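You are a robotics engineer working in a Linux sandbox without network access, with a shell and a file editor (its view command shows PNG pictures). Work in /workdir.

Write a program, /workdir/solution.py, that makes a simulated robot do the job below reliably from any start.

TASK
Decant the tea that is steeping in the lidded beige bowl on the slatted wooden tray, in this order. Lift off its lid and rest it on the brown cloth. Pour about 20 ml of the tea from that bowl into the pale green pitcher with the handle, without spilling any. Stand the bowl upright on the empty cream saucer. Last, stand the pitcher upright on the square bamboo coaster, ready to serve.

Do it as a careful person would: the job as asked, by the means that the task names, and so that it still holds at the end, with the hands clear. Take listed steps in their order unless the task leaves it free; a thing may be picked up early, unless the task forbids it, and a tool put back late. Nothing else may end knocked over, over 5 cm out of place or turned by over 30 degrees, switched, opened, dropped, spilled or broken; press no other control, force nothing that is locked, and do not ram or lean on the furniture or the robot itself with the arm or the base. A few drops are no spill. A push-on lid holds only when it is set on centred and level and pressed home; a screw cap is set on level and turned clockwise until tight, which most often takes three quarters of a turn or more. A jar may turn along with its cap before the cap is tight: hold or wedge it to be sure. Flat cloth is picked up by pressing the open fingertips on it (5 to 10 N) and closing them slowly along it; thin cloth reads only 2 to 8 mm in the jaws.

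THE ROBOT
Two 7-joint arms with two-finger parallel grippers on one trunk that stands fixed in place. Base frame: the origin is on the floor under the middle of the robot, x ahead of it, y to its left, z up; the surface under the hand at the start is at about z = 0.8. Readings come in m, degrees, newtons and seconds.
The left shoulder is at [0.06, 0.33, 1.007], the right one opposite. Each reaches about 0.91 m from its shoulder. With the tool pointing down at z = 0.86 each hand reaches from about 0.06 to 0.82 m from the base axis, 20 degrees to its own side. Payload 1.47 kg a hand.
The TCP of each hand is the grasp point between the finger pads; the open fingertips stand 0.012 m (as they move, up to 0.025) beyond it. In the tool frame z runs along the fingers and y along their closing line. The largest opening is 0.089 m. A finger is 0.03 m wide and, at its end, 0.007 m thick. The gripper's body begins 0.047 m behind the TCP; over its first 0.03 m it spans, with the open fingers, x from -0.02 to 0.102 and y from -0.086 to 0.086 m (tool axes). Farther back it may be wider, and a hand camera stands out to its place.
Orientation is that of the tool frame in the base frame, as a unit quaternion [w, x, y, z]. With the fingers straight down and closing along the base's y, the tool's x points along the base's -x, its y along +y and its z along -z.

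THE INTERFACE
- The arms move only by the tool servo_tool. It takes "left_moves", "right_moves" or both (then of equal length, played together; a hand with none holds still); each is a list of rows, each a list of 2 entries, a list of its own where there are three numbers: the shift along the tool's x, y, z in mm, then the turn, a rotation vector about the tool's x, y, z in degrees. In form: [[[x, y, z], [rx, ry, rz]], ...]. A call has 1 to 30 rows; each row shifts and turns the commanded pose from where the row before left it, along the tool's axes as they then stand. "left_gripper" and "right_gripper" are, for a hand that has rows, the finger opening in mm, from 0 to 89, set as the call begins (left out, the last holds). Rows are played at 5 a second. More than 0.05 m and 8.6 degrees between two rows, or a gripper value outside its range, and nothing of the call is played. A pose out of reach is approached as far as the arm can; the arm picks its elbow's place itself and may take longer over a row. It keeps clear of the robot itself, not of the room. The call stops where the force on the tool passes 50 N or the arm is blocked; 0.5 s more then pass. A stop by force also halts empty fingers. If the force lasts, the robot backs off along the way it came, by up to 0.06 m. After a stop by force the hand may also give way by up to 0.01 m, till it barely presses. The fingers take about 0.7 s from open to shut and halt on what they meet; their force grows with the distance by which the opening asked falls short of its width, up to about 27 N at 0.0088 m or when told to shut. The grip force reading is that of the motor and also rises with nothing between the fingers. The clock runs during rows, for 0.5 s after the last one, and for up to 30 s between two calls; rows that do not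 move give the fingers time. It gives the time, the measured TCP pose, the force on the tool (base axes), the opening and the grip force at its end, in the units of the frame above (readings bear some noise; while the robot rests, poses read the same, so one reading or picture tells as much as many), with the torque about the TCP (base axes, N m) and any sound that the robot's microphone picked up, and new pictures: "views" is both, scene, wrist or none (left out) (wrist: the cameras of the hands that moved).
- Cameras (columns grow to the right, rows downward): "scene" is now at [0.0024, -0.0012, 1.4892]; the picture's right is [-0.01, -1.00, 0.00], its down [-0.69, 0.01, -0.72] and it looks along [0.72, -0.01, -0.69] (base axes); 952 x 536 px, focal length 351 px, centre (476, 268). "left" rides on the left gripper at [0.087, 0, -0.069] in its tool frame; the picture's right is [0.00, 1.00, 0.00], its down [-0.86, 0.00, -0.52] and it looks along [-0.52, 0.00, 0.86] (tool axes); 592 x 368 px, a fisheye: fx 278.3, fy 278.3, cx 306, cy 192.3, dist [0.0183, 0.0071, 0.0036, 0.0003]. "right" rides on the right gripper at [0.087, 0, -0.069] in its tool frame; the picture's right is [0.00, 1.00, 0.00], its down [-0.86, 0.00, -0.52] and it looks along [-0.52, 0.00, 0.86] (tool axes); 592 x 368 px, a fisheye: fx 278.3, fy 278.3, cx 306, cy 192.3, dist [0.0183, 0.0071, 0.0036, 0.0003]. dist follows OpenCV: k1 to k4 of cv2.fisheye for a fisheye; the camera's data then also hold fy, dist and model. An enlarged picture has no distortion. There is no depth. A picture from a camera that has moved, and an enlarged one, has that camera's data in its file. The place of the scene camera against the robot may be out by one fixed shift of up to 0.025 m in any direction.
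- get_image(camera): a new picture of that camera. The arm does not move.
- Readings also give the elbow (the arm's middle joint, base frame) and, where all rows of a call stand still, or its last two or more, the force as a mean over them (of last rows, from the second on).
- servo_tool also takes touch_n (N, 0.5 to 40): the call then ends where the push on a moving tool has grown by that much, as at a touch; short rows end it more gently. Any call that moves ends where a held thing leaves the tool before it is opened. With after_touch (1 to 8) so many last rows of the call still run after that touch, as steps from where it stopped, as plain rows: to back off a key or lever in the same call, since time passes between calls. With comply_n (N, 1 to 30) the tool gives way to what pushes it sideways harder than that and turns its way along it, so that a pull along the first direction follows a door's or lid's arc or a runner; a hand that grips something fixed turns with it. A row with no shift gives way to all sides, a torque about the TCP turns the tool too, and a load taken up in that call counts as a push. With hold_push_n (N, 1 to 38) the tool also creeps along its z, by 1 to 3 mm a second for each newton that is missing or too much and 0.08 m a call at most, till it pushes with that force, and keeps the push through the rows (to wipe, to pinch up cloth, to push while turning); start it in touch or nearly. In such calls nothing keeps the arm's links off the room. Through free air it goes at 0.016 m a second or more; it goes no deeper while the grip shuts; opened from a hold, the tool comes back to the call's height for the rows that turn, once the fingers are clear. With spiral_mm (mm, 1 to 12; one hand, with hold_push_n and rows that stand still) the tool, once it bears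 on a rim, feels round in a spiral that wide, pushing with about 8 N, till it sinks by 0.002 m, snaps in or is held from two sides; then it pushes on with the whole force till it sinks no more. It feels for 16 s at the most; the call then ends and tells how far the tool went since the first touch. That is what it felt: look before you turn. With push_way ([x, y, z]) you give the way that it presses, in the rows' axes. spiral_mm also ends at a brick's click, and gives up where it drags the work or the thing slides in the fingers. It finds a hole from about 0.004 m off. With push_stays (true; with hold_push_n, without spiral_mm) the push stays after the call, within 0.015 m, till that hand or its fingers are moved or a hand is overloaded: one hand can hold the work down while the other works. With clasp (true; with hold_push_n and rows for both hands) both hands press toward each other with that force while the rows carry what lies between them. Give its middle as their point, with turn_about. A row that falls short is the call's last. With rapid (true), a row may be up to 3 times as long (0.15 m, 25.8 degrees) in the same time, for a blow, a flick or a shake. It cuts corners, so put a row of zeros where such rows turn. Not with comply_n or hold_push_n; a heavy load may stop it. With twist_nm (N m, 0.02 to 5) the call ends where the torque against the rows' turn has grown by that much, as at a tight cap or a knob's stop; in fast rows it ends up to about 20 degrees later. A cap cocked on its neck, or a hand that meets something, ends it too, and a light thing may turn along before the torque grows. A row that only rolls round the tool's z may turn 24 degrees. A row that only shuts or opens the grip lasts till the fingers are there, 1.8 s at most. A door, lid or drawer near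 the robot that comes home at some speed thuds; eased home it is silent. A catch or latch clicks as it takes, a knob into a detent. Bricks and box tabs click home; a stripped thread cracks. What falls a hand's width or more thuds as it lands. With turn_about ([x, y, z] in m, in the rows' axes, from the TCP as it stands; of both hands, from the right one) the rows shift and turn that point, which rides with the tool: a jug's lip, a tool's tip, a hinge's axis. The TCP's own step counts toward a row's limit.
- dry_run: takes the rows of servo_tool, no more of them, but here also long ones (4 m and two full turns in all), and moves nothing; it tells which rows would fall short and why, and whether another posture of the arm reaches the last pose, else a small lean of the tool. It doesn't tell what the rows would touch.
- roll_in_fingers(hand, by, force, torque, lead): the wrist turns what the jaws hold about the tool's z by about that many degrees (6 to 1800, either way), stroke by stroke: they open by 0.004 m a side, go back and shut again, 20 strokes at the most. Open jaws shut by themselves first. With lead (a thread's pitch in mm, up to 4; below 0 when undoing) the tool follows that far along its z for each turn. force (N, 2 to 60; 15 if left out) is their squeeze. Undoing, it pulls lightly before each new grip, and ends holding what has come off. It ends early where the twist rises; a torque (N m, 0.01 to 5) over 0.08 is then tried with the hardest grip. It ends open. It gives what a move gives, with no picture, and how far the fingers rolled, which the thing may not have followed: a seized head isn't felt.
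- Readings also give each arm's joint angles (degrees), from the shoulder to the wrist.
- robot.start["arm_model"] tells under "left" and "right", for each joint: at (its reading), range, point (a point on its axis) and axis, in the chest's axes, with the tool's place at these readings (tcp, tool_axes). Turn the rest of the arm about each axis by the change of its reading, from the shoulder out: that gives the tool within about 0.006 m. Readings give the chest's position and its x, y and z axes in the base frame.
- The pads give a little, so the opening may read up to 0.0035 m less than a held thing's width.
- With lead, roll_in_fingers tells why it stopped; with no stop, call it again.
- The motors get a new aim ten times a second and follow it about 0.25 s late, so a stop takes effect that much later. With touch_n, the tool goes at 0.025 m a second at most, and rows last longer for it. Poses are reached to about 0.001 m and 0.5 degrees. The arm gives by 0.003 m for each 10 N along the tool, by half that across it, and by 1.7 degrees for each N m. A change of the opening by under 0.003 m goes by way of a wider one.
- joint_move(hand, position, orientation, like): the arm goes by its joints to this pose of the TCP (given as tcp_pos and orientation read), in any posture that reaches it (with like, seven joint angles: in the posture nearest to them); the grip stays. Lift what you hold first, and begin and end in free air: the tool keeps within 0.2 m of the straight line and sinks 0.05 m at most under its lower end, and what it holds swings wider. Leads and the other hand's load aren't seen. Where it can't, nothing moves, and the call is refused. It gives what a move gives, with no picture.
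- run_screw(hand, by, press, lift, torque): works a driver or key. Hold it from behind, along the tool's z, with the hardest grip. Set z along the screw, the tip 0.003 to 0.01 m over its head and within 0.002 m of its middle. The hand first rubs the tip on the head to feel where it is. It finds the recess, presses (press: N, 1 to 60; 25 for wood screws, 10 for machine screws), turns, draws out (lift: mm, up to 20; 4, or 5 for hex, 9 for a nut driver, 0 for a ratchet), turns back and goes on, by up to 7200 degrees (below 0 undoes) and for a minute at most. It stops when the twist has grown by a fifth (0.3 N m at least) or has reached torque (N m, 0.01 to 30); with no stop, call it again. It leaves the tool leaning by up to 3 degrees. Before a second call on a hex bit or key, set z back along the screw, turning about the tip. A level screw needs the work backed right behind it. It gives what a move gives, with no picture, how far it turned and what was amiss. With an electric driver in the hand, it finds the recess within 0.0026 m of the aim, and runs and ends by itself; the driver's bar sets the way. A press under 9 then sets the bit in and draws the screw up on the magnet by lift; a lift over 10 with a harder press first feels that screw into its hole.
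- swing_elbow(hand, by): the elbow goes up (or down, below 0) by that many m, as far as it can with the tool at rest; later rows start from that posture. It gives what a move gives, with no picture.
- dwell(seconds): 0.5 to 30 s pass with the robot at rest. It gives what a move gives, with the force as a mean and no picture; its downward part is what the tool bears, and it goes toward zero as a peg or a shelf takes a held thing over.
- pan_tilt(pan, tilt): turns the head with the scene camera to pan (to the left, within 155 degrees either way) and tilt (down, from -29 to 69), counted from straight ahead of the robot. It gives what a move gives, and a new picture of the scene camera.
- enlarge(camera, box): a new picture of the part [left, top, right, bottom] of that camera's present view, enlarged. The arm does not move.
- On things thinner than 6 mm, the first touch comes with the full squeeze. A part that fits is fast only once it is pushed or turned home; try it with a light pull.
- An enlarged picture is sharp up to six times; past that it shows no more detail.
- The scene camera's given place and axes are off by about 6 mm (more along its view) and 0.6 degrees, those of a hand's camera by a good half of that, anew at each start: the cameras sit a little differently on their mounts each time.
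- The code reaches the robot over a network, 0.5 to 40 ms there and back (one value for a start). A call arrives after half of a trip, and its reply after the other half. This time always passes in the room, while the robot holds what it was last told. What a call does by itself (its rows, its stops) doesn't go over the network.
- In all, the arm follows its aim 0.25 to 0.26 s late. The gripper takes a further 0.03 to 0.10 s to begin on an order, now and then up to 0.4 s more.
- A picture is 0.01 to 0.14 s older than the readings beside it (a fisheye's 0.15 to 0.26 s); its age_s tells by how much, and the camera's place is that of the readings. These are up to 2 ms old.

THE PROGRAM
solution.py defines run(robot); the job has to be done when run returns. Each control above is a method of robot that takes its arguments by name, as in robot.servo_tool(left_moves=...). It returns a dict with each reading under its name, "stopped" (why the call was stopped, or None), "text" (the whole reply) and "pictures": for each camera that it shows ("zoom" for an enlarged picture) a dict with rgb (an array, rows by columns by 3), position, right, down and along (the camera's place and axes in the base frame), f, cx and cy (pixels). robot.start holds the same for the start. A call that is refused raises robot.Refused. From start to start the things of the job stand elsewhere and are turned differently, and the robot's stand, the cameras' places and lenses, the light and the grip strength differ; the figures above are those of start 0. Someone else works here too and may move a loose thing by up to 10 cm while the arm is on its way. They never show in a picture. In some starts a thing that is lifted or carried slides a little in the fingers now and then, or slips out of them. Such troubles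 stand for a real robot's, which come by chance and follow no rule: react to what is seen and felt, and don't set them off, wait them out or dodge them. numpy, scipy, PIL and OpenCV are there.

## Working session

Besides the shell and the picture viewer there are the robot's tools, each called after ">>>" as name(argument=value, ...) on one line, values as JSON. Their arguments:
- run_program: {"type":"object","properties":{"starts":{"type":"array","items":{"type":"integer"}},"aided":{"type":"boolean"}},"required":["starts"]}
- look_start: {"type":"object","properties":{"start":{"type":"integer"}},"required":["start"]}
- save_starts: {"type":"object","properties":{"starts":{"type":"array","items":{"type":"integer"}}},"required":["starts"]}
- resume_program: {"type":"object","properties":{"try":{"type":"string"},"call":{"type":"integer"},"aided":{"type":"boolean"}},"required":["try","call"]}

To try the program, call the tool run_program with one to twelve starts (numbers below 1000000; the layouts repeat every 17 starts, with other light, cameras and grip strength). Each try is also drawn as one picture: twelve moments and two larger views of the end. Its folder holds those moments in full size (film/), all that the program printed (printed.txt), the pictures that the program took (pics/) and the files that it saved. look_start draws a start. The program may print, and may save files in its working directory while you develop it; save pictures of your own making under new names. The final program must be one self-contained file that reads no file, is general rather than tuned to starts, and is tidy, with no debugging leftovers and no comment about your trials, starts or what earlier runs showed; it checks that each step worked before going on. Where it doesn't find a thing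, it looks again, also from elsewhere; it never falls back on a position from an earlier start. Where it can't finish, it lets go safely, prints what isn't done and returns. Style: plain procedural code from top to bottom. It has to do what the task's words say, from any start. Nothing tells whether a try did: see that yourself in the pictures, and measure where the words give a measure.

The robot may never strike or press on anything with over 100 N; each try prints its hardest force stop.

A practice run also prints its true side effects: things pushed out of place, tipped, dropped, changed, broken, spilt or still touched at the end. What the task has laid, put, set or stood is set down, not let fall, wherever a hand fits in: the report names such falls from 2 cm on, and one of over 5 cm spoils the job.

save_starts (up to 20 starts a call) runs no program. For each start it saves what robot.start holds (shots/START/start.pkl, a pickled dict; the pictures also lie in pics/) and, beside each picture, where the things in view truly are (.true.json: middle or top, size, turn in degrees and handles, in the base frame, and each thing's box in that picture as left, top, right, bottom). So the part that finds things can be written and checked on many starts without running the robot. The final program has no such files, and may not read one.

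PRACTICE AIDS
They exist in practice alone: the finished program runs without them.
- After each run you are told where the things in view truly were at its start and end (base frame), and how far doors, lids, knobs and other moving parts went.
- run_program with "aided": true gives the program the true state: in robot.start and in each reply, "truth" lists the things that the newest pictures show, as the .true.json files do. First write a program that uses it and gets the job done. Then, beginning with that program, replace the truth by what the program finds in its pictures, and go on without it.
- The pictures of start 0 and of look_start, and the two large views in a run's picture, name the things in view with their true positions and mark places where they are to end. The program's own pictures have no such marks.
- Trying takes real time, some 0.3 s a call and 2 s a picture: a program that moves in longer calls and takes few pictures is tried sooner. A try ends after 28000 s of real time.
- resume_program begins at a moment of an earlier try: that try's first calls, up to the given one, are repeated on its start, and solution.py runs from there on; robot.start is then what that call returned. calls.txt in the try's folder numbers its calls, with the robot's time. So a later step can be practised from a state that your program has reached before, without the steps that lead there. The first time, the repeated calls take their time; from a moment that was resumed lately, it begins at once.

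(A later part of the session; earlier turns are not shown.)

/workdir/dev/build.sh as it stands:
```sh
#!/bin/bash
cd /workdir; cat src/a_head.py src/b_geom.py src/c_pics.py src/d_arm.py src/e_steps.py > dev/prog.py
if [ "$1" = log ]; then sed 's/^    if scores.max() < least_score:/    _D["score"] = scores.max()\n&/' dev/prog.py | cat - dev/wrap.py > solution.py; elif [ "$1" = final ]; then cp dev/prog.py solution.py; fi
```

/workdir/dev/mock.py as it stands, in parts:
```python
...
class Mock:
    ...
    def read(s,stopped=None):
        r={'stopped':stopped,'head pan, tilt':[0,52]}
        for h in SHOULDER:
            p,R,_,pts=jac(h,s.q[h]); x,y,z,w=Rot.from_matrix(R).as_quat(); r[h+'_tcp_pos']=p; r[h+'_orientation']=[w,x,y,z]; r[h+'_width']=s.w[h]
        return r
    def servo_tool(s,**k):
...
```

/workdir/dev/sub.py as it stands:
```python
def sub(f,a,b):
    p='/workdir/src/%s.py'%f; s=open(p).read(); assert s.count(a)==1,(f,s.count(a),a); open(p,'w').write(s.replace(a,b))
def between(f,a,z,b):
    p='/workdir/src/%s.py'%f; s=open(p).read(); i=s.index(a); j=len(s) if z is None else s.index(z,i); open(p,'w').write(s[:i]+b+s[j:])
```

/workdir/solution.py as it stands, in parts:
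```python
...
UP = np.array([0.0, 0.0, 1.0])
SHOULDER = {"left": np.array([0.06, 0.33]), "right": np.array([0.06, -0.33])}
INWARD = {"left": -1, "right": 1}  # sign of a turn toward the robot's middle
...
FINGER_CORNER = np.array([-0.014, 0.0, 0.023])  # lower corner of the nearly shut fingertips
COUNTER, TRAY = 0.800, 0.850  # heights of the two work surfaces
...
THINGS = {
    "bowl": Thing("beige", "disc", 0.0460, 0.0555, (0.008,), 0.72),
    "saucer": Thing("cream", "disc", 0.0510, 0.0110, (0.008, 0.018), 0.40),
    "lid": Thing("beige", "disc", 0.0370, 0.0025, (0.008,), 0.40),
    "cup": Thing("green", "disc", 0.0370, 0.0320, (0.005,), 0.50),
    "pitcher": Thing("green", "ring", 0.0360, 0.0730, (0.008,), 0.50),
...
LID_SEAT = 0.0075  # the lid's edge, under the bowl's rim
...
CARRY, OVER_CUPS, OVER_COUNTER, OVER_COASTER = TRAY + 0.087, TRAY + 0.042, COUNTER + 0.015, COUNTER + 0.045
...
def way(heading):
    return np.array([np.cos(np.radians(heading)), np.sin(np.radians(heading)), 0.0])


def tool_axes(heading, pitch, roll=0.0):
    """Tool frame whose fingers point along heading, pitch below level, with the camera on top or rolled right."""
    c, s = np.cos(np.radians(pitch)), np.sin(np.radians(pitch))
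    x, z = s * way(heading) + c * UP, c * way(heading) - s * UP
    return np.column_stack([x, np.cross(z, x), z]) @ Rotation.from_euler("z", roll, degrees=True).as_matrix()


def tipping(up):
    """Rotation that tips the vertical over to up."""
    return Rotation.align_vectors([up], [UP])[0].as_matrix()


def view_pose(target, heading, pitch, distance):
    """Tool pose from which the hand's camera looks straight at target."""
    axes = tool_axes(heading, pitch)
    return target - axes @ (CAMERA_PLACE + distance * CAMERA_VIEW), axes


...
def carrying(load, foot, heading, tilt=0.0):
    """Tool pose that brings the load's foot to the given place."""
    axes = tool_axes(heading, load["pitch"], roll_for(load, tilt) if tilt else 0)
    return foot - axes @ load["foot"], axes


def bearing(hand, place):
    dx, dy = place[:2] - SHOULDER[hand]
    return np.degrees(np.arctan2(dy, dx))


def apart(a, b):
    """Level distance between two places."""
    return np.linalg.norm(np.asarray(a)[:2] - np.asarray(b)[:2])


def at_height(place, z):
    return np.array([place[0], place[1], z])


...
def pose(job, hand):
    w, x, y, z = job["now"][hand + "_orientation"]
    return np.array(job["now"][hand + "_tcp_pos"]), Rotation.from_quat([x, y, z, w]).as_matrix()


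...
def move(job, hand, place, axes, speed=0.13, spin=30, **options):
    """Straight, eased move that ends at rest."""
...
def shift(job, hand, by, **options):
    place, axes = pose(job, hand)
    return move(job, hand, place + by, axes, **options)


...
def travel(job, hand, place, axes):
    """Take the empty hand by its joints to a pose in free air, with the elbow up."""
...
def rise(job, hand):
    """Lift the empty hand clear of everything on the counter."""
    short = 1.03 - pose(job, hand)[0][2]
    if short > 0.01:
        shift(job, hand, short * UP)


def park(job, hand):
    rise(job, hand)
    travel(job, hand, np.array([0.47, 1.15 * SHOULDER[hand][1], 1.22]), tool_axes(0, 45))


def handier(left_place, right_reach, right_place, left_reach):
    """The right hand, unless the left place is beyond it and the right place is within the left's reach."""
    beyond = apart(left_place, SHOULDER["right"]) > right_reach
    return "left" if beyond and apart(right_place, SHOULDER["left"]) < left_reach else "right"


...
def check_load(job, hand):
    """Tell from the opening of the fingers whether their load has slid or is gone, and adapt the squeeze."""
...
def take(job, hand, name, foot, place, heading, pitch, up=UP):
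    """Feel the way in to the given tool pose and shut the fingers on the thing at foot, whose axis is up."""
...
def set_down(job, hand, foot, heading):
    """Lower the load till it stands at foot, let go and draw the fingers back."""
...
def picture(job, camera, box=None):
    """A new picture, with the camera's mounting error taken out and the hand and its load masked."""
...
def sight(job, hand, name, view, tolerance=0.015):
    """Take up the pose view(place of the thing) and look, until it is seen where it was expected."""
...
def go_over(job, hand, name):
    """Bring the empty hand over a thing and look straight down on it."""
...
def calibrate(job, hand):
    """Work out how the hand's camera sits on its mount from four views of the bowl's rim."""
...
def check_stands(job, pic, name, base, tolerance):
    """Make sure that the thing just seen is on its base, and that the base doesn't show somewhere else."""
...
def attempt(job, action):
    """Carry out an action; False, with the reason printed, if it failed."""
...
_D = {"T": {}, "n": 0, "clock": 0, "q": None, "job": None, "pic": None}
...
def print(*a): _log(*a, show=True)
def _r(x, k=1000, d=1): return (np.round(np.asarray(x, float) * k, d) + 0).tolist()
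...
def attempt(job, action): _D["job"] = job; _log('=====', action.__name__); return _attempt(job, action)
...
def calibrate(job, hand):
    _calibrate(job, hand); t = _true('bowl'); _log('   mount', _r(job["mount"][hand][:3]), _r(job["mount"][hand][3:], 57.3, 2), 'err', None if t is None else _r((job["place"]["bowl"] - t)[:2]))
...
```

>>> run_program(starts=[0,11,4,8], aided=true)

```text
start 0: the program ran to its end; ended at 201 s after 105 calls; force stops 0; side effects: gaiwan lid was dropped, not set down; picture: runs/047_start0/film.png
truly, at the start (base frame, m): gaiwan lid middle [0.674, -0.177, 0.909], turned -90.0 degrees; tea cloth middle [0.563, 0.282, 0.803]; gaiwan bowl middle [0.674, -0.177, 0.878], turned -90.0 degrees; tea pitcher middle [0.37, -0.004, 0.837], turned 112.0 degrees; gaiwan saucer middle [0.756, -0.153, 0.857], turned -90.0 degrees; bamboo coaster middle [0.407, -0.232, 0.804], turned 33.0 degrees; tea cup middle [0.61, -0.005, 0.866], turned -90.0 degrees; third tassel lock tip middle [0.536, -0.176, 0.842], turned to 0.1 degrees (shut -80.0, open 80.0); second tassel lock tip middle [0.537, -0.169, 0.843], turned to 0.1 degrees (shut -80.0, open 80.0); fourth tassel lock tip middle [0.538, -0.184, 0.842], turned to 0.0 degrees (shut -80.0, open 80.0); fifth tassel lock tip middle [0.538, -0.191, 0.84], turned to 0.0 degrees (shut -80.0, open 80.0); first tassel lock tip middle [0.535, -0.161, 0.841], turned to 1.1 degrees (shut -80.0, open 80.0); fourth tassel lock middle [0.568, -0.187, 0.858], turned to -0.1 degrees (shut -80.0, open 80.0); third tassel lock middle [0.568, -0.182, 0.858], turned to -0.1 degrees (shut -80.0, open 80.0); fifth tassel lock middle [0.568, -0.191, 0.857], turned to -0.1 degrees (shut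 -80.0, open 80.0); second tassel lock middle [0.569, -0.178, 0.858], turned to -0.1 degrees (shut -80.0, open 80.0)
truly, at the end (base frame, m): gaiwan lid middle [0.467, -0.26, 0.815], turned -174.0 degrees; tea cloth middle [0.563, 0.282, 0.803]; gaiwan bowl middle [0.674, -0.177, 0.878], turned -90.0 degrees; tea pitcher middle [0.37, -0.004, 0.837], turned 112.0 degrees; gaiwan saucer middle [0.756, -0.153, 0.857], turned -90.0 degrees; bamboo coaster middle [0.407, -0.232, 0.804], turned 33.0 degrees; fifth tassel lock middle [0.569, -0.191, 0.857], turned to -0.9 degrees (shut -80.0, open 80.0); fourth tassel lock middle [0.569, -0.186, 0.858], turned to -1.0 degrees (shut -80.0, open 80.0); third tassel lock middle [0.569, -0.182, 0.858], turned to -0.9 degrees (shut -80.0, open 80.0); tea scale tare button middle [0.502, 0.515, 0.819], slid to -0.0 (shut 0.0, open 0.002); second tassel lock middle [0.569, -0.177, 0.858], turned to -0.9 degrees (shut -80.0, open 80.0); tassel middle [0.595, -0.189, 0.858], turned to 0.6 degrees (shut -70.0, open 70.0); first tassel lock middle [0.57, -0.173, 0.857], turned to -0.9 degrees (shut -80.0, open 80.0); fifth tassel lock tip middle [0.539, -0.19, 0.84], turned to 3.0 degrees (shut -80.0, open 80.0); fourth tassel lock tip middle [0.54, -0.183, 0.841], turned to 2.8 degrees (shut -80.0, open 80.0); tea spoon middle [0.56, 0.43, 0.807], turned -4.0 degrees
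truly, parts that move: third tassel lock tip turns from -80 (shut) to 80 (open) degrees: 0.1 at the start, 0.1 to 5.3 on the way, 5.3 at the end; second tassel lock tip turns from -80 (shut) to 80 (open) degrees: 0.1 at the start, 0.1 to 5.3 on the way, 5.3 at the end; fourth tassel lock tip turns from -80 (shut) to 80 (open) degrees: 0 at the start, 0 to 2.8 on the way, 2.8 at the end; fifth tassel lock tip turns from -80 (shut) to 80 (open) degrees: 0 at the start, 0 to 3 on the way, 3 at the end; first tassel lock tip turns from -80 (shut) to 80 (open) degrees: 1.1 at the start, 1.1 to 3 on the way, 3 at the end; fourth tassel lock turns from -80 (shut) to 80 (open) degrees: -0.1 at the start, -1 to -0.1 on the way, -1 at the end; third tassel lock turns from -80 (shut) to 80 (open) degrees: -0.1 at the start, -0.9 to -0.1 on the way, -0.9 at the end; fifth tassel lock turns from -80 (shut) to 80 (open) degrees: -0.1 at the start, -0.9 to -0.1 on the way, -0.9 at the end
24 DROP 0.37
41 SLID lid [-17.0, 0.0, 26.0] [-112.0, 63.0, 84.0] 0
42 rest_lid: the lid is not in the fingers
60 fallen [0.508, -0.079, 0.811] 0 [0. 0. 1.]
102 fallen [0.563, 0.284, 0.816] 0 [0. 0. 1.]
132 DROP 0.16499999999999998
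146 SLID lid [-16.0, 0.0, 26.0] [-129.0, 39.0, 82.0] 147
147 SLID lid [-129.0, 39.0, 82.0] [-128.0, 30.0, 83.0] 141
147 rest_lid: the lid is not in the fingers
164 fallen [0.467, -0.26, 0.815] 141 [-0.5  -0.38 -0.78]
166 STOP rest_lid/lift_lid stopped in row 10 (right hand): the arm was blocked; the commanded pose is now the measured one
166 rest_lid: stopped in row 10 (right hand): the arm was blocked; the commanded pose is now the measured one
170 STOP let_go/draw_back/shift stopped in row 8 (right hand): the arm was blocked; the commanded pose is now the measured one
170 let_go: stopped in row 8 (right hand): the arm was blocked; the commanded pose is now the measured one
173 STOP let_go/draw_back/shift stopped in row 9 (right hand): the arm was blocked; the commanded pose is now the measured one
173 let_go: stopped in row 9 (right hand): the arm was blocked; the commanded pose is now the measured one
187 fallen [0.467, -0.26, 0.815] 141 [-0.5  -0.38 -0.78]
190 STOP rest_lid/lift_lid stopped in row 10 (right hand): the arm was blocked (forearm on something outside); the commanded pose is now the measured one
190 rest_lid: stopped in row 10 (right hand): the arm was blocked (forearm on something outside); the commanded pose is now the measured one

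start 11: the program ran to its end; ended at 87 s after 50 calls; force stops 0; side effects: gaiwan lid is still touched; picture: runs/047_start11/film.png
truly, at the start (base frame, m): gaiwan lid middle [0.674, -0.177, 0.909], turned -90.0 degrees; tea cloth middle [0.563, 0.282, 0.803]; gaiwan bowl middle [0.674, -0.177, 0.878], turned -90.0 degrees; tea pitcher middle [0.444, -0.098, 0.837], turned 175.0 degrees; gaiwan saucer middle [0.756, -0.153, 0.857], turned -90.0 degrees; bamboo coaster middle [0.326, -0.238, 0.804], turned 73.0 degrees; third tassel lock tip middle [0.536, -0.176, 0.842], turned to 0.1 degrees (shut -80.0, open 80.0); second tassel lock tip middle [0.537, -0.169, 0.843], turned to 0.1 degrees (shut -80.0, open 80.0); first tassel lock tip middle [0.535, -0.161, 0.841], turned to 1.1 degrees (shut -80.0, open 80.0); fourth tassel lock tip middle [0.538, -0.184, 0.842], turned to 0.0 degrees (shut -80.0, open 80.0); fifth tassel lock tip middle [0.538, -0.191, 0.84], turned to 0.0 degrees (shut -80.0, open 80.0); third tassel lock middle [0.568, -0.182, 0.858], turned to -0.1 degrees (shut -80.0, open 80.0); fourth tassel lock middle [0.568, -0.187, 0.858], turned to -0.1 degrees (shut -80.0, open 80.0); fifth tassel lock middle [0.568, -0.191, 0.857], turned to -0.1 degrees (shut -80.0, open 80.0); first tassel lock middle [0.569, -0.173, 0.857], turned to -0.1 degrees (shut -80.0, open 80.0); tassel middle [0.595, -0.189, 0.858], turned to 0.0 degrees (shut -70.0, open 70.0)
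truly, at the end (base frame, m): gaiwan lid middle [0.53, 0.234, 0.912], turned -56.0 degrees; tea cloth middle [0.563, 0.282, 0.803]; gaiwan bowl middle [0.674, -0.177, 0.878], turned -90.0 degrees; tea pitcher middle [0.444, -0.098, 0.837], turned 175.0 degrees; gaiwan saucer middle [0.756, -0.153, 0.857], turned -90.0 degrees; bamboo coaster middle [0.326, -0.238, 0.804], turned 73.0 degrees; tea spoon middle [0.56, 0.43, 0.807], turned -4.0 degrees; tea cup middle [0.61, -0.005, 0.866], turned -90.0 degrees; green leaf middle [0.681, 0.027, 0.851], turned -90.0 degrees; green leaf middle [0.711, 0.036, 0.851], turned -90.0 degrees; tea drawer middle [0.418, 0.3, 0.694], slid to 0.0 (shut 0.0, open 0.32); tea scale tare button middle [0.502, 0.515, 0.819], slid to -0.0 (shut 0.0, open 0.002); tea leaf dish middle [0.707, -0.03, 0.864], turned -90.0 degrees; clay tea pet middle [0.784, 0.029, 0.895], turned -90.0 degrees; tea strainer middle [0.77, 0.4, 0.824], turned 5.0 degrees; waste water bowl middle [0.875, 0.265, 0.835], turned -90.0 degrees
truly, parts that move: third tassel lock tip turns from -80 (shut) to 80 (open) degrees: 0.1 at the start, 0.1 to 0.1 on the way, 0.1 at the end; second tassel lock tip turns from -80 (shut) to 80 (open) degrees: 0.1 at the start, 0.1 to 0.1 on the way, 0.1 at the end; first tassel lock tip turns from -80 (shut) to 80 (open) degrees: 1.1 at the start, 1.1 to 1.1 on the way, 1.1 at the end; fourth tassel lock tip turns from -80 (shut) to 80 (open) degrees: 0 at the start, 0 to 0 on the way, 0 at the end; fifth tassel lock tip turns from -80 (shut) to 80 (open) degrees: 0 at the start, 0 to 0 on the way, 0 at the end; third tassel lock turns from -80 (shut) to 80 (open) degrees: -0.1 at the start, -0.2 to -0.1 on the way, -0.2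 at the end; fourth tassel lock turns from -80 (shut) to 80 (open) degrees: -0.1 at the start, -0.2 to -0.1 on the way, -0.2 at the end; fifth tassel lock turns from -80 (shut) to 80 (open) degrees: -0.1 at the start, -0.1 to -0.1 on the way, -0.1 at the end
26 DROP 0.52
44 SLID lid [-16.0, 0.0, 26.0] [-115.0, 35.0, 69.0] 0
45 rest_lid: the lid is not in the fingers
65 fallen [0.501, 0.094, 0.811] 0 [0. 0. 1.]
81 rest_lid: the right hand fell short of its aim
82 let_go: the right hand fell short of its aim
83 let_go: the right hand fell short of its aim
84 rest_lid: the right hand fell short of its aim
85 let_go: the right hand fell short of its aim
87 let_go: the right hand fell short of its aim

start 4: the program ran to its end; ended at 111 s after 59 calls; force stops 0; side effects: none; picture: runs/047_start4/film.png
truly, at the start (base frame, m): gaiwan lid middle [0.674, -0.227, 0.909], turned -90.0 degrees; tea cloth middle [0.563, 0.232, 0.803]; gaiwan bowl middle [0.674, -0.227, 0.878], turned -90.0 degrees; tea pitcher middle [0.291, 0.133, 0.837], turned -107.0 degrees; gaiwan saucer middle [0.756, -0.203, 0.857], turned -90.0 degrees; bamboo coaster middle [0.426, -0.178, 0.804], turned 30.0 degrees; tea cup middle [0.61, -0.055, 0.866], turned -90.0 degrees
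truly, at the end (base frame, m): gaiwan lid middle [0.514, 0.039, 0.811], turned -67.0 degrees; tea cloth middle [0.563, 0.232, 0.803]; gaiwan bowl middle [0.675, -0.227, 0.878], turned -90.0 degrees; tea pitcher middle [0.291, 0.133, 0.837], turned -107.0 degrees; gaiwan saucer middle [0.756, -0.203, 0.857], turned -90.0 degrees; bamboo coaster middle [0.426, -0.178, 0.804], turned 30.0 degrees; fifth tassel lock middle [0.568, -0.241, 0.857], turned to -0.1 degrees (shut -80.0, open 80.0); fourth tassel lock middle [0.568, -0.237, 0.858], turned to -0.2 degrees (shut -80.0, open 80.0); third tassel lock middle [0.568, -0.232, 0.858], turned to -0.2 degrees (shut -80.0, open 80.0); second tassel lock middle [0.569, -0.228, 0.858], turned to -0.2 degrees (shut -80.0, open 80.0); tassel middle [0.595, -0.239, 0.858], turned to 0.0 degrees (shut -70.0, open 70.0); first tassel lock middle [0.569, -0.223, 0.857], turned to -0.1 degrees (shut -80.0, open 80.0); fifth tassel lock tip middle [0.538, -0.241, 0.84], turned to 0.0 degrees (shut -80.0, open 80.0); fourth tassel lock tip middle [0.538, -0.234, 0.842], turned to 0.0 degrees (shut -80.0, open 80.0); tea scale tare button middle [0.502, 0.465, 0.819], slid to -0.0 (shut 0.0, open 0.002); third tassel lock tip middle [0.536, -0.226, 0.842], turned to 0.1 degrees (shut -80.0, open 80.0)
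truly, parts that move: tea scale tare button slides from 0 (shut) to 2 (open) mm: -0 at the start, -0 to -0 on the way, -0 at the end; fifth tassel lock turns from -80 (shut) to 80 (open) degrees: -0.1 at the start, -0.1 to -0.1 on the way, -0.1 at the end; fourth tassel lock turns from -80 (shut) to 80 (open) degrees: -0.1 at the start, -0.2 to -0.1 on the way, -0.2 at the end; third tassel lock turns from -80 (shut) to 80 (open) degrees: -0.1 at the start, -0.2 to -0.1 on the way, -0.2 at the end; second tassel lock turns from -80 (shut) to 80 (open) degrees: -0.1 at the start, -0.2 to -0.1 on the way, -0.2 at the end; tassel turns from -70 (shut) to 70 (open) degrees: 0 at the start, 0 to 0 on the way, 0 at the end; first tassel lock turns from -80 (shut) to 80 (open) degrees: -0.1 at the start, -0.1 to -0.1 on the way, -0.1 at the end; fifth tassel lock tip turns from -80 (shut) to 80 (open) degrees: 0 at the start, 0 to 0 on the way, 0 at the end
26 DROP 0.52
44 SLID lid [-16.0, 0.0, 26.0] [-114.0, 48.0, 70.0] 0
45 rest_lid: the lid is not in the fingers
64 fallen [0.511, 0.039, 0.811] 0 [0. 0. 1.]
81 rest_lid: the right hand fell short of its aim
82 let_go: the right hand fell short of its aim
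84 let_go: the right hand fell short of its aim
85 rest_lid: the right hand fell short of its aim
87 let_go: the right hand fell short of its aim

start 8: the program ran to its end; ended at 201 s after 106 calls; force stops 1, the hardest at 50 N; side effects: gaiwan lid was dropped, not set down; picture: runs/047_start8/film.png
truly, at the start (base frame, m): gaiwan lid middle [0.724, -0.227, 0.909], turned -90.0 degrees; tea cloth middle [0.613, 0.232, 0.803]; gaiwan bowl middle [0.724, -0.227, 0.878], turned -90.0 degrees; tea pitcher middle [0.34, -0.031, 0.837], turned 138.0 degrees; gaiwan saucer middle [0.806, -0.203, 0.857], turned -90.0 degrees; bamboo coaster middle [0.438, -0.292, 0.804], turned 92.0 degrees; third tassel lock tip middle [0.586, -0.226, 0.842], turned to 0.1 degrees (shut -80.0, open 80.0); fifth tassel lock tip middle [0.588, -0.241, 0.84], turned to 0.0 degrees (shut -80.0, open 80.0); fourth tassel lock tip middle [0.588, -0.234, 0.842], turned to 0.0 degrees (shut -80.0, open 80.0); second tassel lock tip middle [0.587, -0.219, 0.843], turned to 0.1 degrees (shut -80.0, open 80.0); first tassel lock tip middle [0.585, -0.211, 0.841], turned to 1.1 degrees (shut -80.0, open 80.0); fourth tassel lock middle [0.618, -0.237, 0.858], turned to -0.1 degrees (shut -80.0, open 80.0); fifth tassel lock middle [0.618, -0.241, 0.857], turned to -0.1 degrees (shut -80.0, open 80.0); third tassel lock middle [0.618, -0.232, 0.858], turned to -0.1 degrees (shut -80.0, open 80.0); first tassel lock middle [0.619, -0.223, 0.857], turned to -0.1 degrees (shut -80.0, open 80.0); tassel middle [0.645, -0.239, 0.858], turned to 0.0 degrees (shut -70.0, open 70.0)
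truly, at the end (base frame, m): gaiwan lid middle [0.494, -0.232, 0.811], turned -132.0 degrees; tea cloth middle [0.613, 0.232, 0.803]; gaiwan bowl middle [0.724, -0.226, 0.878], turned -90.0 degrees; tea pitcher middle [0.34, -0.031, 0.837], turned 138.0 degrees; gaiwan saucer middle [0.806, -0.203, 0.857], turned -90.0 degrees; bamboo coaster middle [0.438, -0.292, 0.804], turned 92.0 degrees; fifth tassel lock tip middle [0.587, -0.244, 0.84], turned to 3.0 degrees (shut -80.0, open 80.0); fourth tassel lock tip middle [0.588, -0.237, 0.841], turned to 2.9 degrees (shut -80.0, open 80.0); third tassel lock tip middle [0.586, -0.23, 0.841], turned to 5.3 degrees (shut -80.0, open 80.0); second tassel lock tip middle [0.587, -0.223, 0.841], turned to 5.1 degrees (shut -80.0, open 80.0); first tassel lock tip middle [0.584, -0.216, 0.838], turned to 7.7 degrees (shut -80.0, open 80.0); fifth tassel lock middle [0.617, -0.244, 0.857], turned to -0.8 degrees (shut -80.0, open 80.0); fourth tassel lock middle [0.617, -0.239, 0.858], turned to -0.9 degrees (shut -80.0, open 80.0); third tassel lock middle [0.617, -0.235, 0.858], turned to -0.9 degrees (shut -80.0, open 80.0); second tassel lock middle [0.617, -0.23, 0.858], turned to -0.8 degrees (shut -80.0, open 80.0); first tassel lock middle [0.618, -0.226, 0.857], turned to -0.8 degrees (shut -80.0, open 80.0)
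truly, parts that move: third tassel lock tip turns from -80 (shut) to 80 (open) degrees: 0.1 at the start, 0.1 to 5.3 on the way, 5.3 at the end; fifth tassel lock tip turns from -80 (shut) to 80 (open) degrees: 0 at the start, 0 to 3 on the way, 3 at the end; fourth tassel lock tip turns from -80 (shut) to 80 (open) degrees: 0 at the start, 0 to 2.9 on the way, 2.9 at the end; second tassel lock tip turns from -80 (shut) to 80 (open) degrees: 0.1 at the start, 0.1 to 5.1 on the way, 5.1 at the end; first tassel lock tip turns from -80 (shut) to 80 (open) degrees: 1.1 at the start, 1.1 to 7.7 on the way, 7.7 at the end; fourth tassel lock turns from -80 (shut) to 80 (open) degrees: -0.1 at the start, -0.9 to -0.1 on the way, -0.9 at the end; fifth tassel lock turns from -80 (shut) to 80 (open) degrees: -0.1 at the start, -0.8 to -0.1 on the way, -0.8 at the end; third tassel lock turns from -80 (shut) to 80 (open) degrees: -0.1 at the start, -0.9 to -0.1 on the way, -0.9 at the end
26 DROP 0.4
43 SLID lid [-16.0, -1.0, 25.0] [-110.0, 58.0, 82.0] 0
44 rest_lid: the lid is not in the fingers
64 fallen [0.552, -0.079, 0.811] 0 [0. 0. 1.]
105 fallen [0.614, 0.235, 0.816] 0 [0. 0. 1.]
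134 DROP 0.16999999999999998
148 SLID lid [-16.0, 0.0, 26.0] [-137.0, -28.0, 82.0] 176
150 rest_lid: the lid is not in the fingers
167 fallen [0.494, -0.232, 0.811] 180 [ 0.  0. -1.]
172 STOP rest_lid/lift_lid stopped in row 13 (right hand): the arm was blocked (hand on something outside); the commanded pose is now the measured one
172 rest_lid: stopped in row 13 (right hand): the arm was blocked (hand on something outside); the commanded pose is now the measured one
176 STOP let_go/draw_back/shift stopped in row 3 (right hand): the arm was blocked; the commanded pose is now the measured one
176 let_go: stopped in row 3 (right hand): the arm was blocked; the commanded pose is now the measured one
180 STOP let_go/draw_back/shift stopped in row 8 (right hand): the arm was blocked (hand on something outside); the commanded pose is now the measured one
180 let_go: stopped in row 8 (right hand): the arm was blocked (hand on something outside); the commanded pose is now the measured one
193 fallen [0.494, -0.232, 0.811] 180 [ 0.  0. -1.]
196 STOP rest_lid/lift_lid stopped in row 11 (right hand): the force on the tool passed its limit at 50 N (the readings are from after the stop); the commanded pose is now the measured one
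196 rest_lid: stopped in row 11 (right hand): the force on the tool passed its limit at 50 N (the readings are from after the stop); the commanded pose is now the measured one
199 STOP let_go/draw_back/shift stopped in row 4 (right hand): the arm was blocked; the commanded pose is now the measured one
199 let_go: stopped in row 4 (right hand): the arm was blocked; the commanded pose is now the measured one
202 STOP let_go/draw_back/shift stopped in row 7 (right hand): the arm was blocked; the commanded pose is now the measured one
202 let_go: stopped in row 7 (right hand): the arm was blocked; the commanded pose is now the measured one
```

```bash
cd /workdir; awk '$1>=52 && $1<=83' runs/047_start11/log.txt | grep -E " r \[" | cut -c1-190; echo; awk '$1>=50 && $1<=83' runs/047_start4/log.txt | grep -E " r \[" | cut -c1-190; echo;  awk '$1>=50 && $1<=90' runs/047_start0/log.txt | grep -E " r \[" | cut -c1-190; sed -n 1,60p dev/kin.py
```

```text
53.4 let_go/park/travel r [470.8, -378.6, 1219.8] [-9.0, -42.0, -1.0, 131.0, 8.0, 46.0, -13.0] [-0.3, 0.5, 0.1] 0.0885 0.0  
55.9 rest_lid/lift_lid/survey_lid/travel r [482.7, 123.1, 994.5] [46.0, 9.0, 1.0, 115.0, -1.0, 25.0, 1.0] [0.0, 0.7, 0.0] 0.0885 0.1  
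59.2 rest_lid/lift_lid/survey_lid r [433.5, 121.0, 970.8] [68.0, 5.0, -14.0, 125.0, -91.0, 25.0, 112.0] [-0.8, -0.1, 0.4] 0.0885 0.1  
64.6 rest_lid/lift_lid/survey_lid r [511.3, 69.9, 971.2] [4.0, 43.0, 26.0, 78.0, -134.0, -52.0, 82.0] [0.2, 0.2, 0.9] 0.0885 0.0  
67.7 rest_lid/lift_lid r [498.0, 90.0, 880.3] [56.0, 27.0, -23.0, 101.0, -134.0, -18.0, 136.0] [0.0, -0.1, 0.3] 0.0424 0.0  
71.2 rest_lid/lift_lid/take r [498.2, 92.0, 840.1] [42.0, 29.0, -6.0, 105.0, -132.0, -10.0, 128.0] [-0.5, 0.2, -0.5] 0.0424 0.0  
72.8 rest_lid/lift_lid/take/set_fingers r [498.9, 91.8, 841.1] [42.0, 29.0, -6.0, 105.0, -132.0, -10.0, 128.0] [0.0, 0.8, 3.6] 0.0207 25.1  
76.1 rest_lid/lift_lid/shift r [497.4, 91.4, 931.8] [64.0, 26.0, -33.0, 96.0, -140.0, -26.0, 144.0] [-0.2, 1.3, -1.0] 0.0207 24.5  
78.4 rest_lid/sight r [506.4, 197.3, 934.1] [67.0, 46.0, -38.0, 65.0, -135.0, -39.0, 152.0] [-0.2, -0.1, -1.5] 0.0207 25.0  
80.9 rest_lid/set_down r [532.4, 236.2, 904.5] [57.0, 69.0, -42.0, 26.0, -133.0, -51.0, 167.0] [0.1, -0.4, -1.4] 0.0207 24.4  
82.3 let_go r [530.8, 235.2, 920.2] [62.0, 73.0, -77.0, 31.0, -97.0, -60.0, 159.0] [-0.4, -0.6, -1.0] 0.0207 24.5  

51.2 let_go/park/rise/shift r [473.5, 69.5, 1029.3] [1.0, -5.0, 44.0, 129.0, 6.0, 15.0, -2.0] [0.3, 0.1, 0.3] 0.0889 0.1  
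52.9 let_go/park/travel r [469.4, -380.3, 1220.1] [-10.0, -42.0, 0.0, 131.0, 10.0, 46.0, -14.0] [1.2, -0.2, 1.0] 0.0889 0.1  
55.5 rest_lid/lift_lid/survey_lid/travel r [483.4, 78.7, 994.9] [42.0, 3.0, 2.0, 122.0, 0.0, 23.0, 0.0] [0.4, 0.4, 0.3] 0.0889 0.0  
58.1 rest_lid/lift_lid/survey_lid r [436.5, 78.3, 972.4] [48.0, -1.0, 4.0, 131.0, -92.0, 26.0, 112.0] [0.5, 0.5, 0.0] 0.0889 0.0  
63.7 rest_lid/lift_lid/survey_lid r [510.7, 24.5, 969.2] [130.0, -79.0, -88.0, 121.0, -54.0, 36.0, -31.0] [0.9, 0.1, -0.3] 0.0889 0.1  
66.9 rest_lid/lift_lid r [506.3, 36.3, 880.2] [153.0, -32.0, -116.0, 125.0, -97.0, 18.0, 74.0] [-0.5, 0.3, 0.1] 0.0422 0.0  
70.5 rest_lid/lift_lid/take r [509.0, 35.8, 839.0] [157.0, -39.0, -120.0, 123.0, -108.0, 20.0, 81.0] [0.6, -0.5, 0.4] 0.0422 0.1  
72.0 rest_lid/lift_lid/take/set_fingers r [508.8, 36.0, 841.4] [156.0, -39.0, -120.0, 123.0, -108.0, 20.0, 81.0] [-0.2, -0.3, 3.5] 0.0206 23.6  
75.3 rest_lid/lift_lid/shift r [509.7, 35.0, 932.1] [144.0, -27.0, -107.0, 126.0, -77.0, 17.0, 57.0] [-0.2, 0.1, -1.4] 0.0206 22.7  
77.6 rest_lid/sight r [507.5, 147.4, 933.9] [167.0, -40.0, -114.0, 110.0, -80.0, 28.0, 54.0] [1.0, 0.2, -0.1] 0.0206 23.4  
80.9 rest_lid/set_down r [557.0, 216.6, 880.3] [175.0, -84.0, -92.0, 90.0, -111.0, 58.0, 45.0] [0.4, -0.4, -0.8] 0.0206 23.2  
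82.4 let_go r [556.5, 216.7, 908.9] [175.0, -84.0, -87.0, 90.0, -111.0, 62.0, 43.0] [-0.1, 0.6, -0.5] 0.0206 23.3  

50.1 let_go/park/travel r [469.9, -378.3, 1219.2] [-9.0, -42.0, -1.0, 131.0, 8.0, 46.0, -13.0] [-0.1, 0.7, 0.8] 0.0885 0.1  
53.2 rest_lid/lift_lid/survey_lid/travel r [474.5, -31.2, 995.2] [35.0, -11.0, 1.0, 138.0, 1.0, 21.0, 0.0] [-1.0, -0.2, -0.2] 0.0885 0.1  
56.6 rest_lid/lift_lid/survey_lid r [425.3, -21.4, 971.2] [-22.0, -37.0, 63.0, 153.0, -40.0, -3.0, 79.0] [-0.1, 0.2, 0.2] 0.0885 0.0  
60.4 rest_lid/lift_lid/survey_lid r [493.4, -87.4, 970.1] [-34.0, 29.0, 44.0, 109.0, -131.0, -47.0, 68.0] [0.3, 0.3, 0.3] 0.0885 0.1  
63.6 rest_lid/lift_lid r [503.3, -81.0, 880.2] [-56.0, 25.0, 78.0, 137.0, -104.0, 14.0, 82.0] [-0.6, -0.1, -0.7] 0.0421 0.0  
67.2 rest_lid/lift_lid/take r [504.7, -81.4, 840.4] [-49.0, 34.0, 72.0, 136.0, -118.0, 21.0, 90.0] [0.1, -0.4, -0.5] 0.0421 0.2  
68.5 rest_lid/lift_lid/take/set_fingers r [504.7, -81.5, 841.4] [-50.0, 34.0, 72.0, 136.0, -118.0, 21.0, 90.0] [-0.2, -0.3, 2.0] 0.0207 24.9  
71.8 rest_lid/lift_lid/shift r [504.4, -80.8, 932.0] [-75.0, 20.0, 97.0, 140.0, -80.0, 12.0, 62.0] [-0.5, -0.3, 0.1] 0.0207 24.5  
75.3 rest_lid/sight r [508.0, 200.9, 934.8] [-3.0, 46.0, 64.0, 100.0, -79.0, 31.0, 50.0] [-0.4, 0.6, 0.3] 0.0207 25.3  
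79.2 rest_lid/set_down r [560.4, 280.9, 869.7] [16.0, 65.0, 55.0, 73.0, -80.0, 34.0, 40.0] [-0.2, -0.1, -0.6] 0.0207 25.1  
84.2 rest_lid/set_down r [560.9, 281.7, 845.9] [16.0, 68.0, 55.0, 72.0, -82.0, 33.0, 42.0] [-0.9, -0.6, 1.1] 0.0207 24.7  stopped in row 23 (right hand): the force on the tool changed by as 
85.4 rest_lid/set_down/set_fingers r [560.7, 281.3, 846.9] [16.0, 68.0, 55.0, 72.0, -82.0, 33.0, 42.0] [-0.2, -0.4, 0.4] 0.0238 0.0  
86.5 rest_lid/set_down/draw_back/set_fingers r [560.6, 281.3, 847.8] [16.0, 67.0, 55.0, 72.0, -82.0, 33.0, 42.0] [0.3, 0.6, 0.1] 0.0451 0.1  
89.4 rest_lid/set_down/draw_back/shift r [532.6, 246.5, 901.4] [8.0, 56.0, 58.0, 87.0, -80.0, 33.0, 45.0] [-1.1, -1.0, -0.1] 0.0451 0.1  
import numpy as np,pickle,json
from scipy.spatial.transform import Rotation as Rot
from scipy.optimize import least_squares
M=pickle.load(open('shots/0/start.pkl','rb'))['arm_model']; CH=np.array([0,0,1.0068])
def tool(yaw,pitch):
    a,p=np.radians(yaw),np.radians(pitch)
    z=np.array([np.cos(a)*np.cos(p),np.sin(a)*np.cos(p),-np.sin(p)])
    x=np.array([np.cos(a)*np.sin(p),np.sin(a)*np.sin(p),np.cos(p)])
    return np.column_stack([x,np.cross(z,x),z])
def fk(h,q):
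    m=M[h]; R=np.eye(3); t=np.zeros(3); pts=[]
    for i in range(7):
        a=np.array(m['axis'][i]); a/=np.linalg.norm(a); p=np.array(m['point'][i])
        pts.append(R@p+t+CH)
        Ri=Rot.from_rotvec(a*np.radians(q[i]-m['at'][i])).as_matrix()
        t=t+R@(p-Ri@p); R=R@Ri
    return R@np.array(m['tcp'])+t+CH,R@np.array(m['tool_axes']).T,pts
def ik(h,p,R,q0,j3=-10):
    rg=np.array(M[h]['range'])
    def res(q):
        a,b,_=fk(h,q); return np.r_[(a-p)*1000,Rot.from_matrix(b@R.T).as_rotvec()*200,(q[2]-j3)*0.01,(q-q0)*0.001]
    s=least_squares(res,np.clip(q0,rg[:,0]+.1,rg[:,1]-.1),bounds=(rg[:,0],rg[:,1])); return s.x,np.linalg.norm(s.fun[:6])
def layout(s):
    T={}
    for c in ['scene','left','right']:
        for t in json.load(open(f'shots/{s}/pics/000_{c}.true.json'))['things']: T[t['name']]=t
    return T
SH={'left':np.array([.06,.33]),'right':np.array([.06,-.33])}
def bearing(h,p): d=np.array(p[:2])-SH[h]; return np.degrees(np.arctan2(d[1],d[0])),np.linalg.norm(d)
if __name__=='__main__':
    np.set_printoptions(precision=0,suppress=True,linewidth=200)
    q0=np.array([5,38,-18,86,78,90,-125.])
    print(fk('right',[3.7, 45.7, -16.1, 85.9, 80.0, 88.4, -131.9])[0])
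    for P in [(0.258,0.004),(0.267,-0.052),(0.356,0.202),(0.458,-0.267),(0.423,-0.274),(0.3,-0.3),(0.3,-0.2),(0.3,0.3),(0.444,-0.098)]:
        b,d=bearing('right',P); print(P,round(b),round(d,2))
        for off in (30,50,70,90):
            hd=b+off; u=tool(hd,0)[:,2]
            qa,ea=ik('right',np.r_[P,0.96]-0.10*u,tool(hd,20),q0); qb,eb=ik('right',np.r_[P,0.925]-0.055*u,tool(hd,70),qa)
            print('   ',off,qa,round(ea,1),qb,round(eb,1),np.round(fk('right',qa)[2][4]*1000))
    for P in [(0.806,-0.203),(0.78,-0.053),(0.756,-0.153),(0.724,-0.227)]:
        for hd in (50,60,70,88):
            qa,ea=ik('right',np.r_[P,0.886]-0.014*tool(hd,0)[:,2],tool(hd,20),q0); print(P,hd,qa,round(ea,1),np.round(fk('right',qa)[2][4]*1000))
    for P in [(0.235,-0.218),(0.273,-0.329),(0.421,-0.574),(0.356,0.202)]:
        qa,ea=ik('right',np.r_[P,0.87],tool(90,90),np.array([20,0,0,100,0,90,-60.])); print(P,qa,round(ea,1))
```

```bash
cd /workdir; cat > /tmp/e.py <<'E'
exec(open('/workdir/dev/sub.py').read())
between('e_steps','def survey_lid','def free_heading','''def sidelong(hand, place):
    """Heading for the lid: a near place is met from the side, so that the wrist never stands straight."""
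    return bearing(hand, place) + INWARD[hand] * np.interp(apart(place, SHOULDER[hand]), (0.6, 0.72), (35, 0))


def survey_lid(job, hand):
    """Middle and axis of the edge of a lid that has got away, or None."""
    target = at_height(job["place"]["lid"], TRAY + 0.03)
    place, axes = view_pose(target, bearing(hand, target), 58, 0.21)
    rise(job, hand)
    travel(job, hand, place, axes)
    pics = []
    for ahead, aside in (0, -0.06), (0.06, 0), (0, 0.06):
        move(job, hand, place + ahead * way(bearing(hand, target)) + aside * axes[:, 1], axes)
        pics.append(picture(job, hand))
    return find_fallen_lid(pics, target, job["place"]["bowl"])


def lift_lid(job, hand):
    """Take the lid by its knob, off the bowl or from wherever it has come to lie, and lift it a little."""
    fallen = survey_lid(job, hand) if "lid" in job["place"] else None
    if fallen:
        job["place"]["lid"], up = fallen
        foot = job["place"]["lid"] - THINGS["lid"].height * up
    else:
        if pose(job, hand)[0][2] > 1.15:
            go_over(job, hand, "bowl")
        sight(job, hand, "bowl", lambda rim: (rim + 0.09 * UP, tool_axes(bearing(hand, rim), 50)))
        foot, up = job["place"]["bowl"] - LID_SEAT * UP, UP
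    heading = sidelong(hand, foot) if fallen else bearing(hand, foot)
    lean = np.degrees(np.arcsin(up @ way(heading)))
    pitch = np.interp(lean, (-20, 0, 30, 60), (70, 50, 50, 25))  # against the lid; the hand points well down
    axes = tipping(up) @ tool_axes(heading, pitch)
    place = foot + 0.014 * up - axes @ FINGER_CORNER
    move(job, hand, place + 0.04 * UP, axes, **{hand + "_gripper": 42})
    take(job, hand, "lid", foot, place, heading, pitch, up)
    shift(job, hand, max(OVER_CUPS - foot[2], 0.027 + 0.04 * np.linalg.norm(up[:2])) * UP, speed=0.05)


def rest_lid(job):
    hand = handier(job["place"]["cloth"], 0.81, job["place"]["bowl"], 0.80)
    if hand == "left":
        park(job, "right")
    if not job["mount"][hand].any():
        calibrate(job, hand)
    lift_lid(job, hand)

    def before(cloth):
        heading = sidelong(hand, cloth)
        return carrying(job["load"][hand], at_height(cloth - 0.09 * way(heading), OVER_CUPS), heading)
    sight(job, hand, "cloth", before, 0.03)
    cloth = job["place"]["cloth"]
    heading = sidelong(hand, cloth)
    spot = cloth - np.clip(apart(cloth, SHOULDER[hand]) - 0.82, 0, 0.04) * way(heading)
    set_down(job, hand, spot, heading)

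    pic = sight(job, hand, "lid", lambda lid: view_pose(lid, heading, 50, 0.24))
    check_stands(job, pic, "lid", "cloth", 0.05)
    if hand == "left":
        park(job, hand)


''')
E
python /tmp/e.py
cat > dev/exp12.py <<'E'

# ---- experiment: lid drops at given distances along its way
_S = {"at": None, "gone": 0}
_servo0 = servo
def servo(job, hand, rows, **o):
    load = job["load"][hand]
    if load and load["name"] == "lid" and _S["at"] is not None and not o:
        d = _S["gone"] + np.cumsum([np.linalg.norm(r[0]) / 1000 for r in rows])
        if d[-1] > _S["at"]:
            k = max(int(np.argmax(d > _S["at"])) - 1, 0); _S["at"] = None
            if k: job["now"] = job["robot"].servo_tool(**{hand + "_moves": rows[:k]})
            job["now"] = job["robot"].servo_tool(**{hand + "_moves": rows[k:k + 3], hand + "_gripper": 31})
            job["now"] = job["robot"].servo_tool(**{hand + "_moves": [[[0, 0, 0], [0, 0, 0]]] * 2, hand + "_gripper": 10})
            check_load(job, hand)
        _S["gone"] = d[-1]
    return _servo0(job, hand, rows, **o)
class Quit(Exception): pass
_ffl = find_fallen_lid
def find_fallen_lid(pics, near, b):
    t = _D["T"]["gaiwan lid"]; d = np.subtract(t["handles"][0], t["centre"]); d[2] = 0; a = np.radians(t["tilt"])
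    up = np.cos(a) * UP + (np.sin(a) * d / np.linalg.norm(d) if d.any() else 0); up /= np.linalg.norm(up)
    pickle.dump((pics, near, b, t, _D["job"]["place"]), open("survey_%02d.pk" % _D["n"], "wb"))
    if not TRUTH:
        f = _ffl(pics, near, b)
        print("fallen", t["centre"], t["tilt"], None if f is None else ("tilt %.0f" % np.degrees(np.arccos(f[1][2])), _r(f[0] + 0.009 * f[1] - t["centre"], d=0)))
        return f
    print("fallen", t["centre"], t["tilt"], up.round(2))
    if t["tilt"] > 72: raise Quit
    return t["centre"] - 0.009 * up, up
def put_back(job):
    hand = "right"; foot = job["place"]["lid"] - 0.0025 * UP; hd = sidelong(hand, foot); p = foot + 0.0405 * UP - 0.004 * way(hd)
    move(job, hand, p + 0.03 * UP, tool_axes(hd, 50)); take(job, hand, "lid", foot, p, hd, 50)
    load = job["load"][hand]; rim = job["place"]["bowl"]; hd = bearing(hand, rim)
    shift(job, hand, 0.13 * UP)
    move(job, hand, *carrying(load, rim + 0.03 * UP, hd)); set_down(job, hand, rim - LID_SEAT * UP, hd); del job["place"]["lid"]
def _run(robot):
    job = {"robot": robot, "now": robot.start, "place": {}, "tray": None, "grey": {},
           "mount": {camera: np.zeros(6) for camera in ("scene", "left", "right")}, "load": {"right": None, "left": None}}
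    attempt(job, look_round)
    k = int(abs(job["place"]["pitcher"][1]) * 1e5) % 10
    DROPS = [0.17 + 0.005 * k, 0.12 + 0.005 * k, 0.22 + 0.006 * k, 0.085 + 0.003 * k, 0.05 + 0.003 * k, 0.28 + 0.006 * k]
    try:
      for i, at in enumerate(DROPS):
        _S.update(at=at, gone=0); print("DROP %.3f" % at)
        for _ in range(3):
            if attempt(job, rest_lid): break
            attempt(job, let_go) or attempt(job, let_go)
        else: return
        if i < len(DROPS) - 1 and not attempt(job, put_back): return
    except Quit: pass
    attempt(job, let_go)
TRUTH = True
_log0 = _log
def _log(*a, show=False): _log0(*a, show=show and not (a[0] in ('SLID', 'MOVED') and a[1] == 'lid') and 'not in the fingers' not in str(a[0]))
E
dev/build.sh log; cat dev/exp12.py >> solution.py; python -m py_compile solution.py
```

```text
(no output)
```

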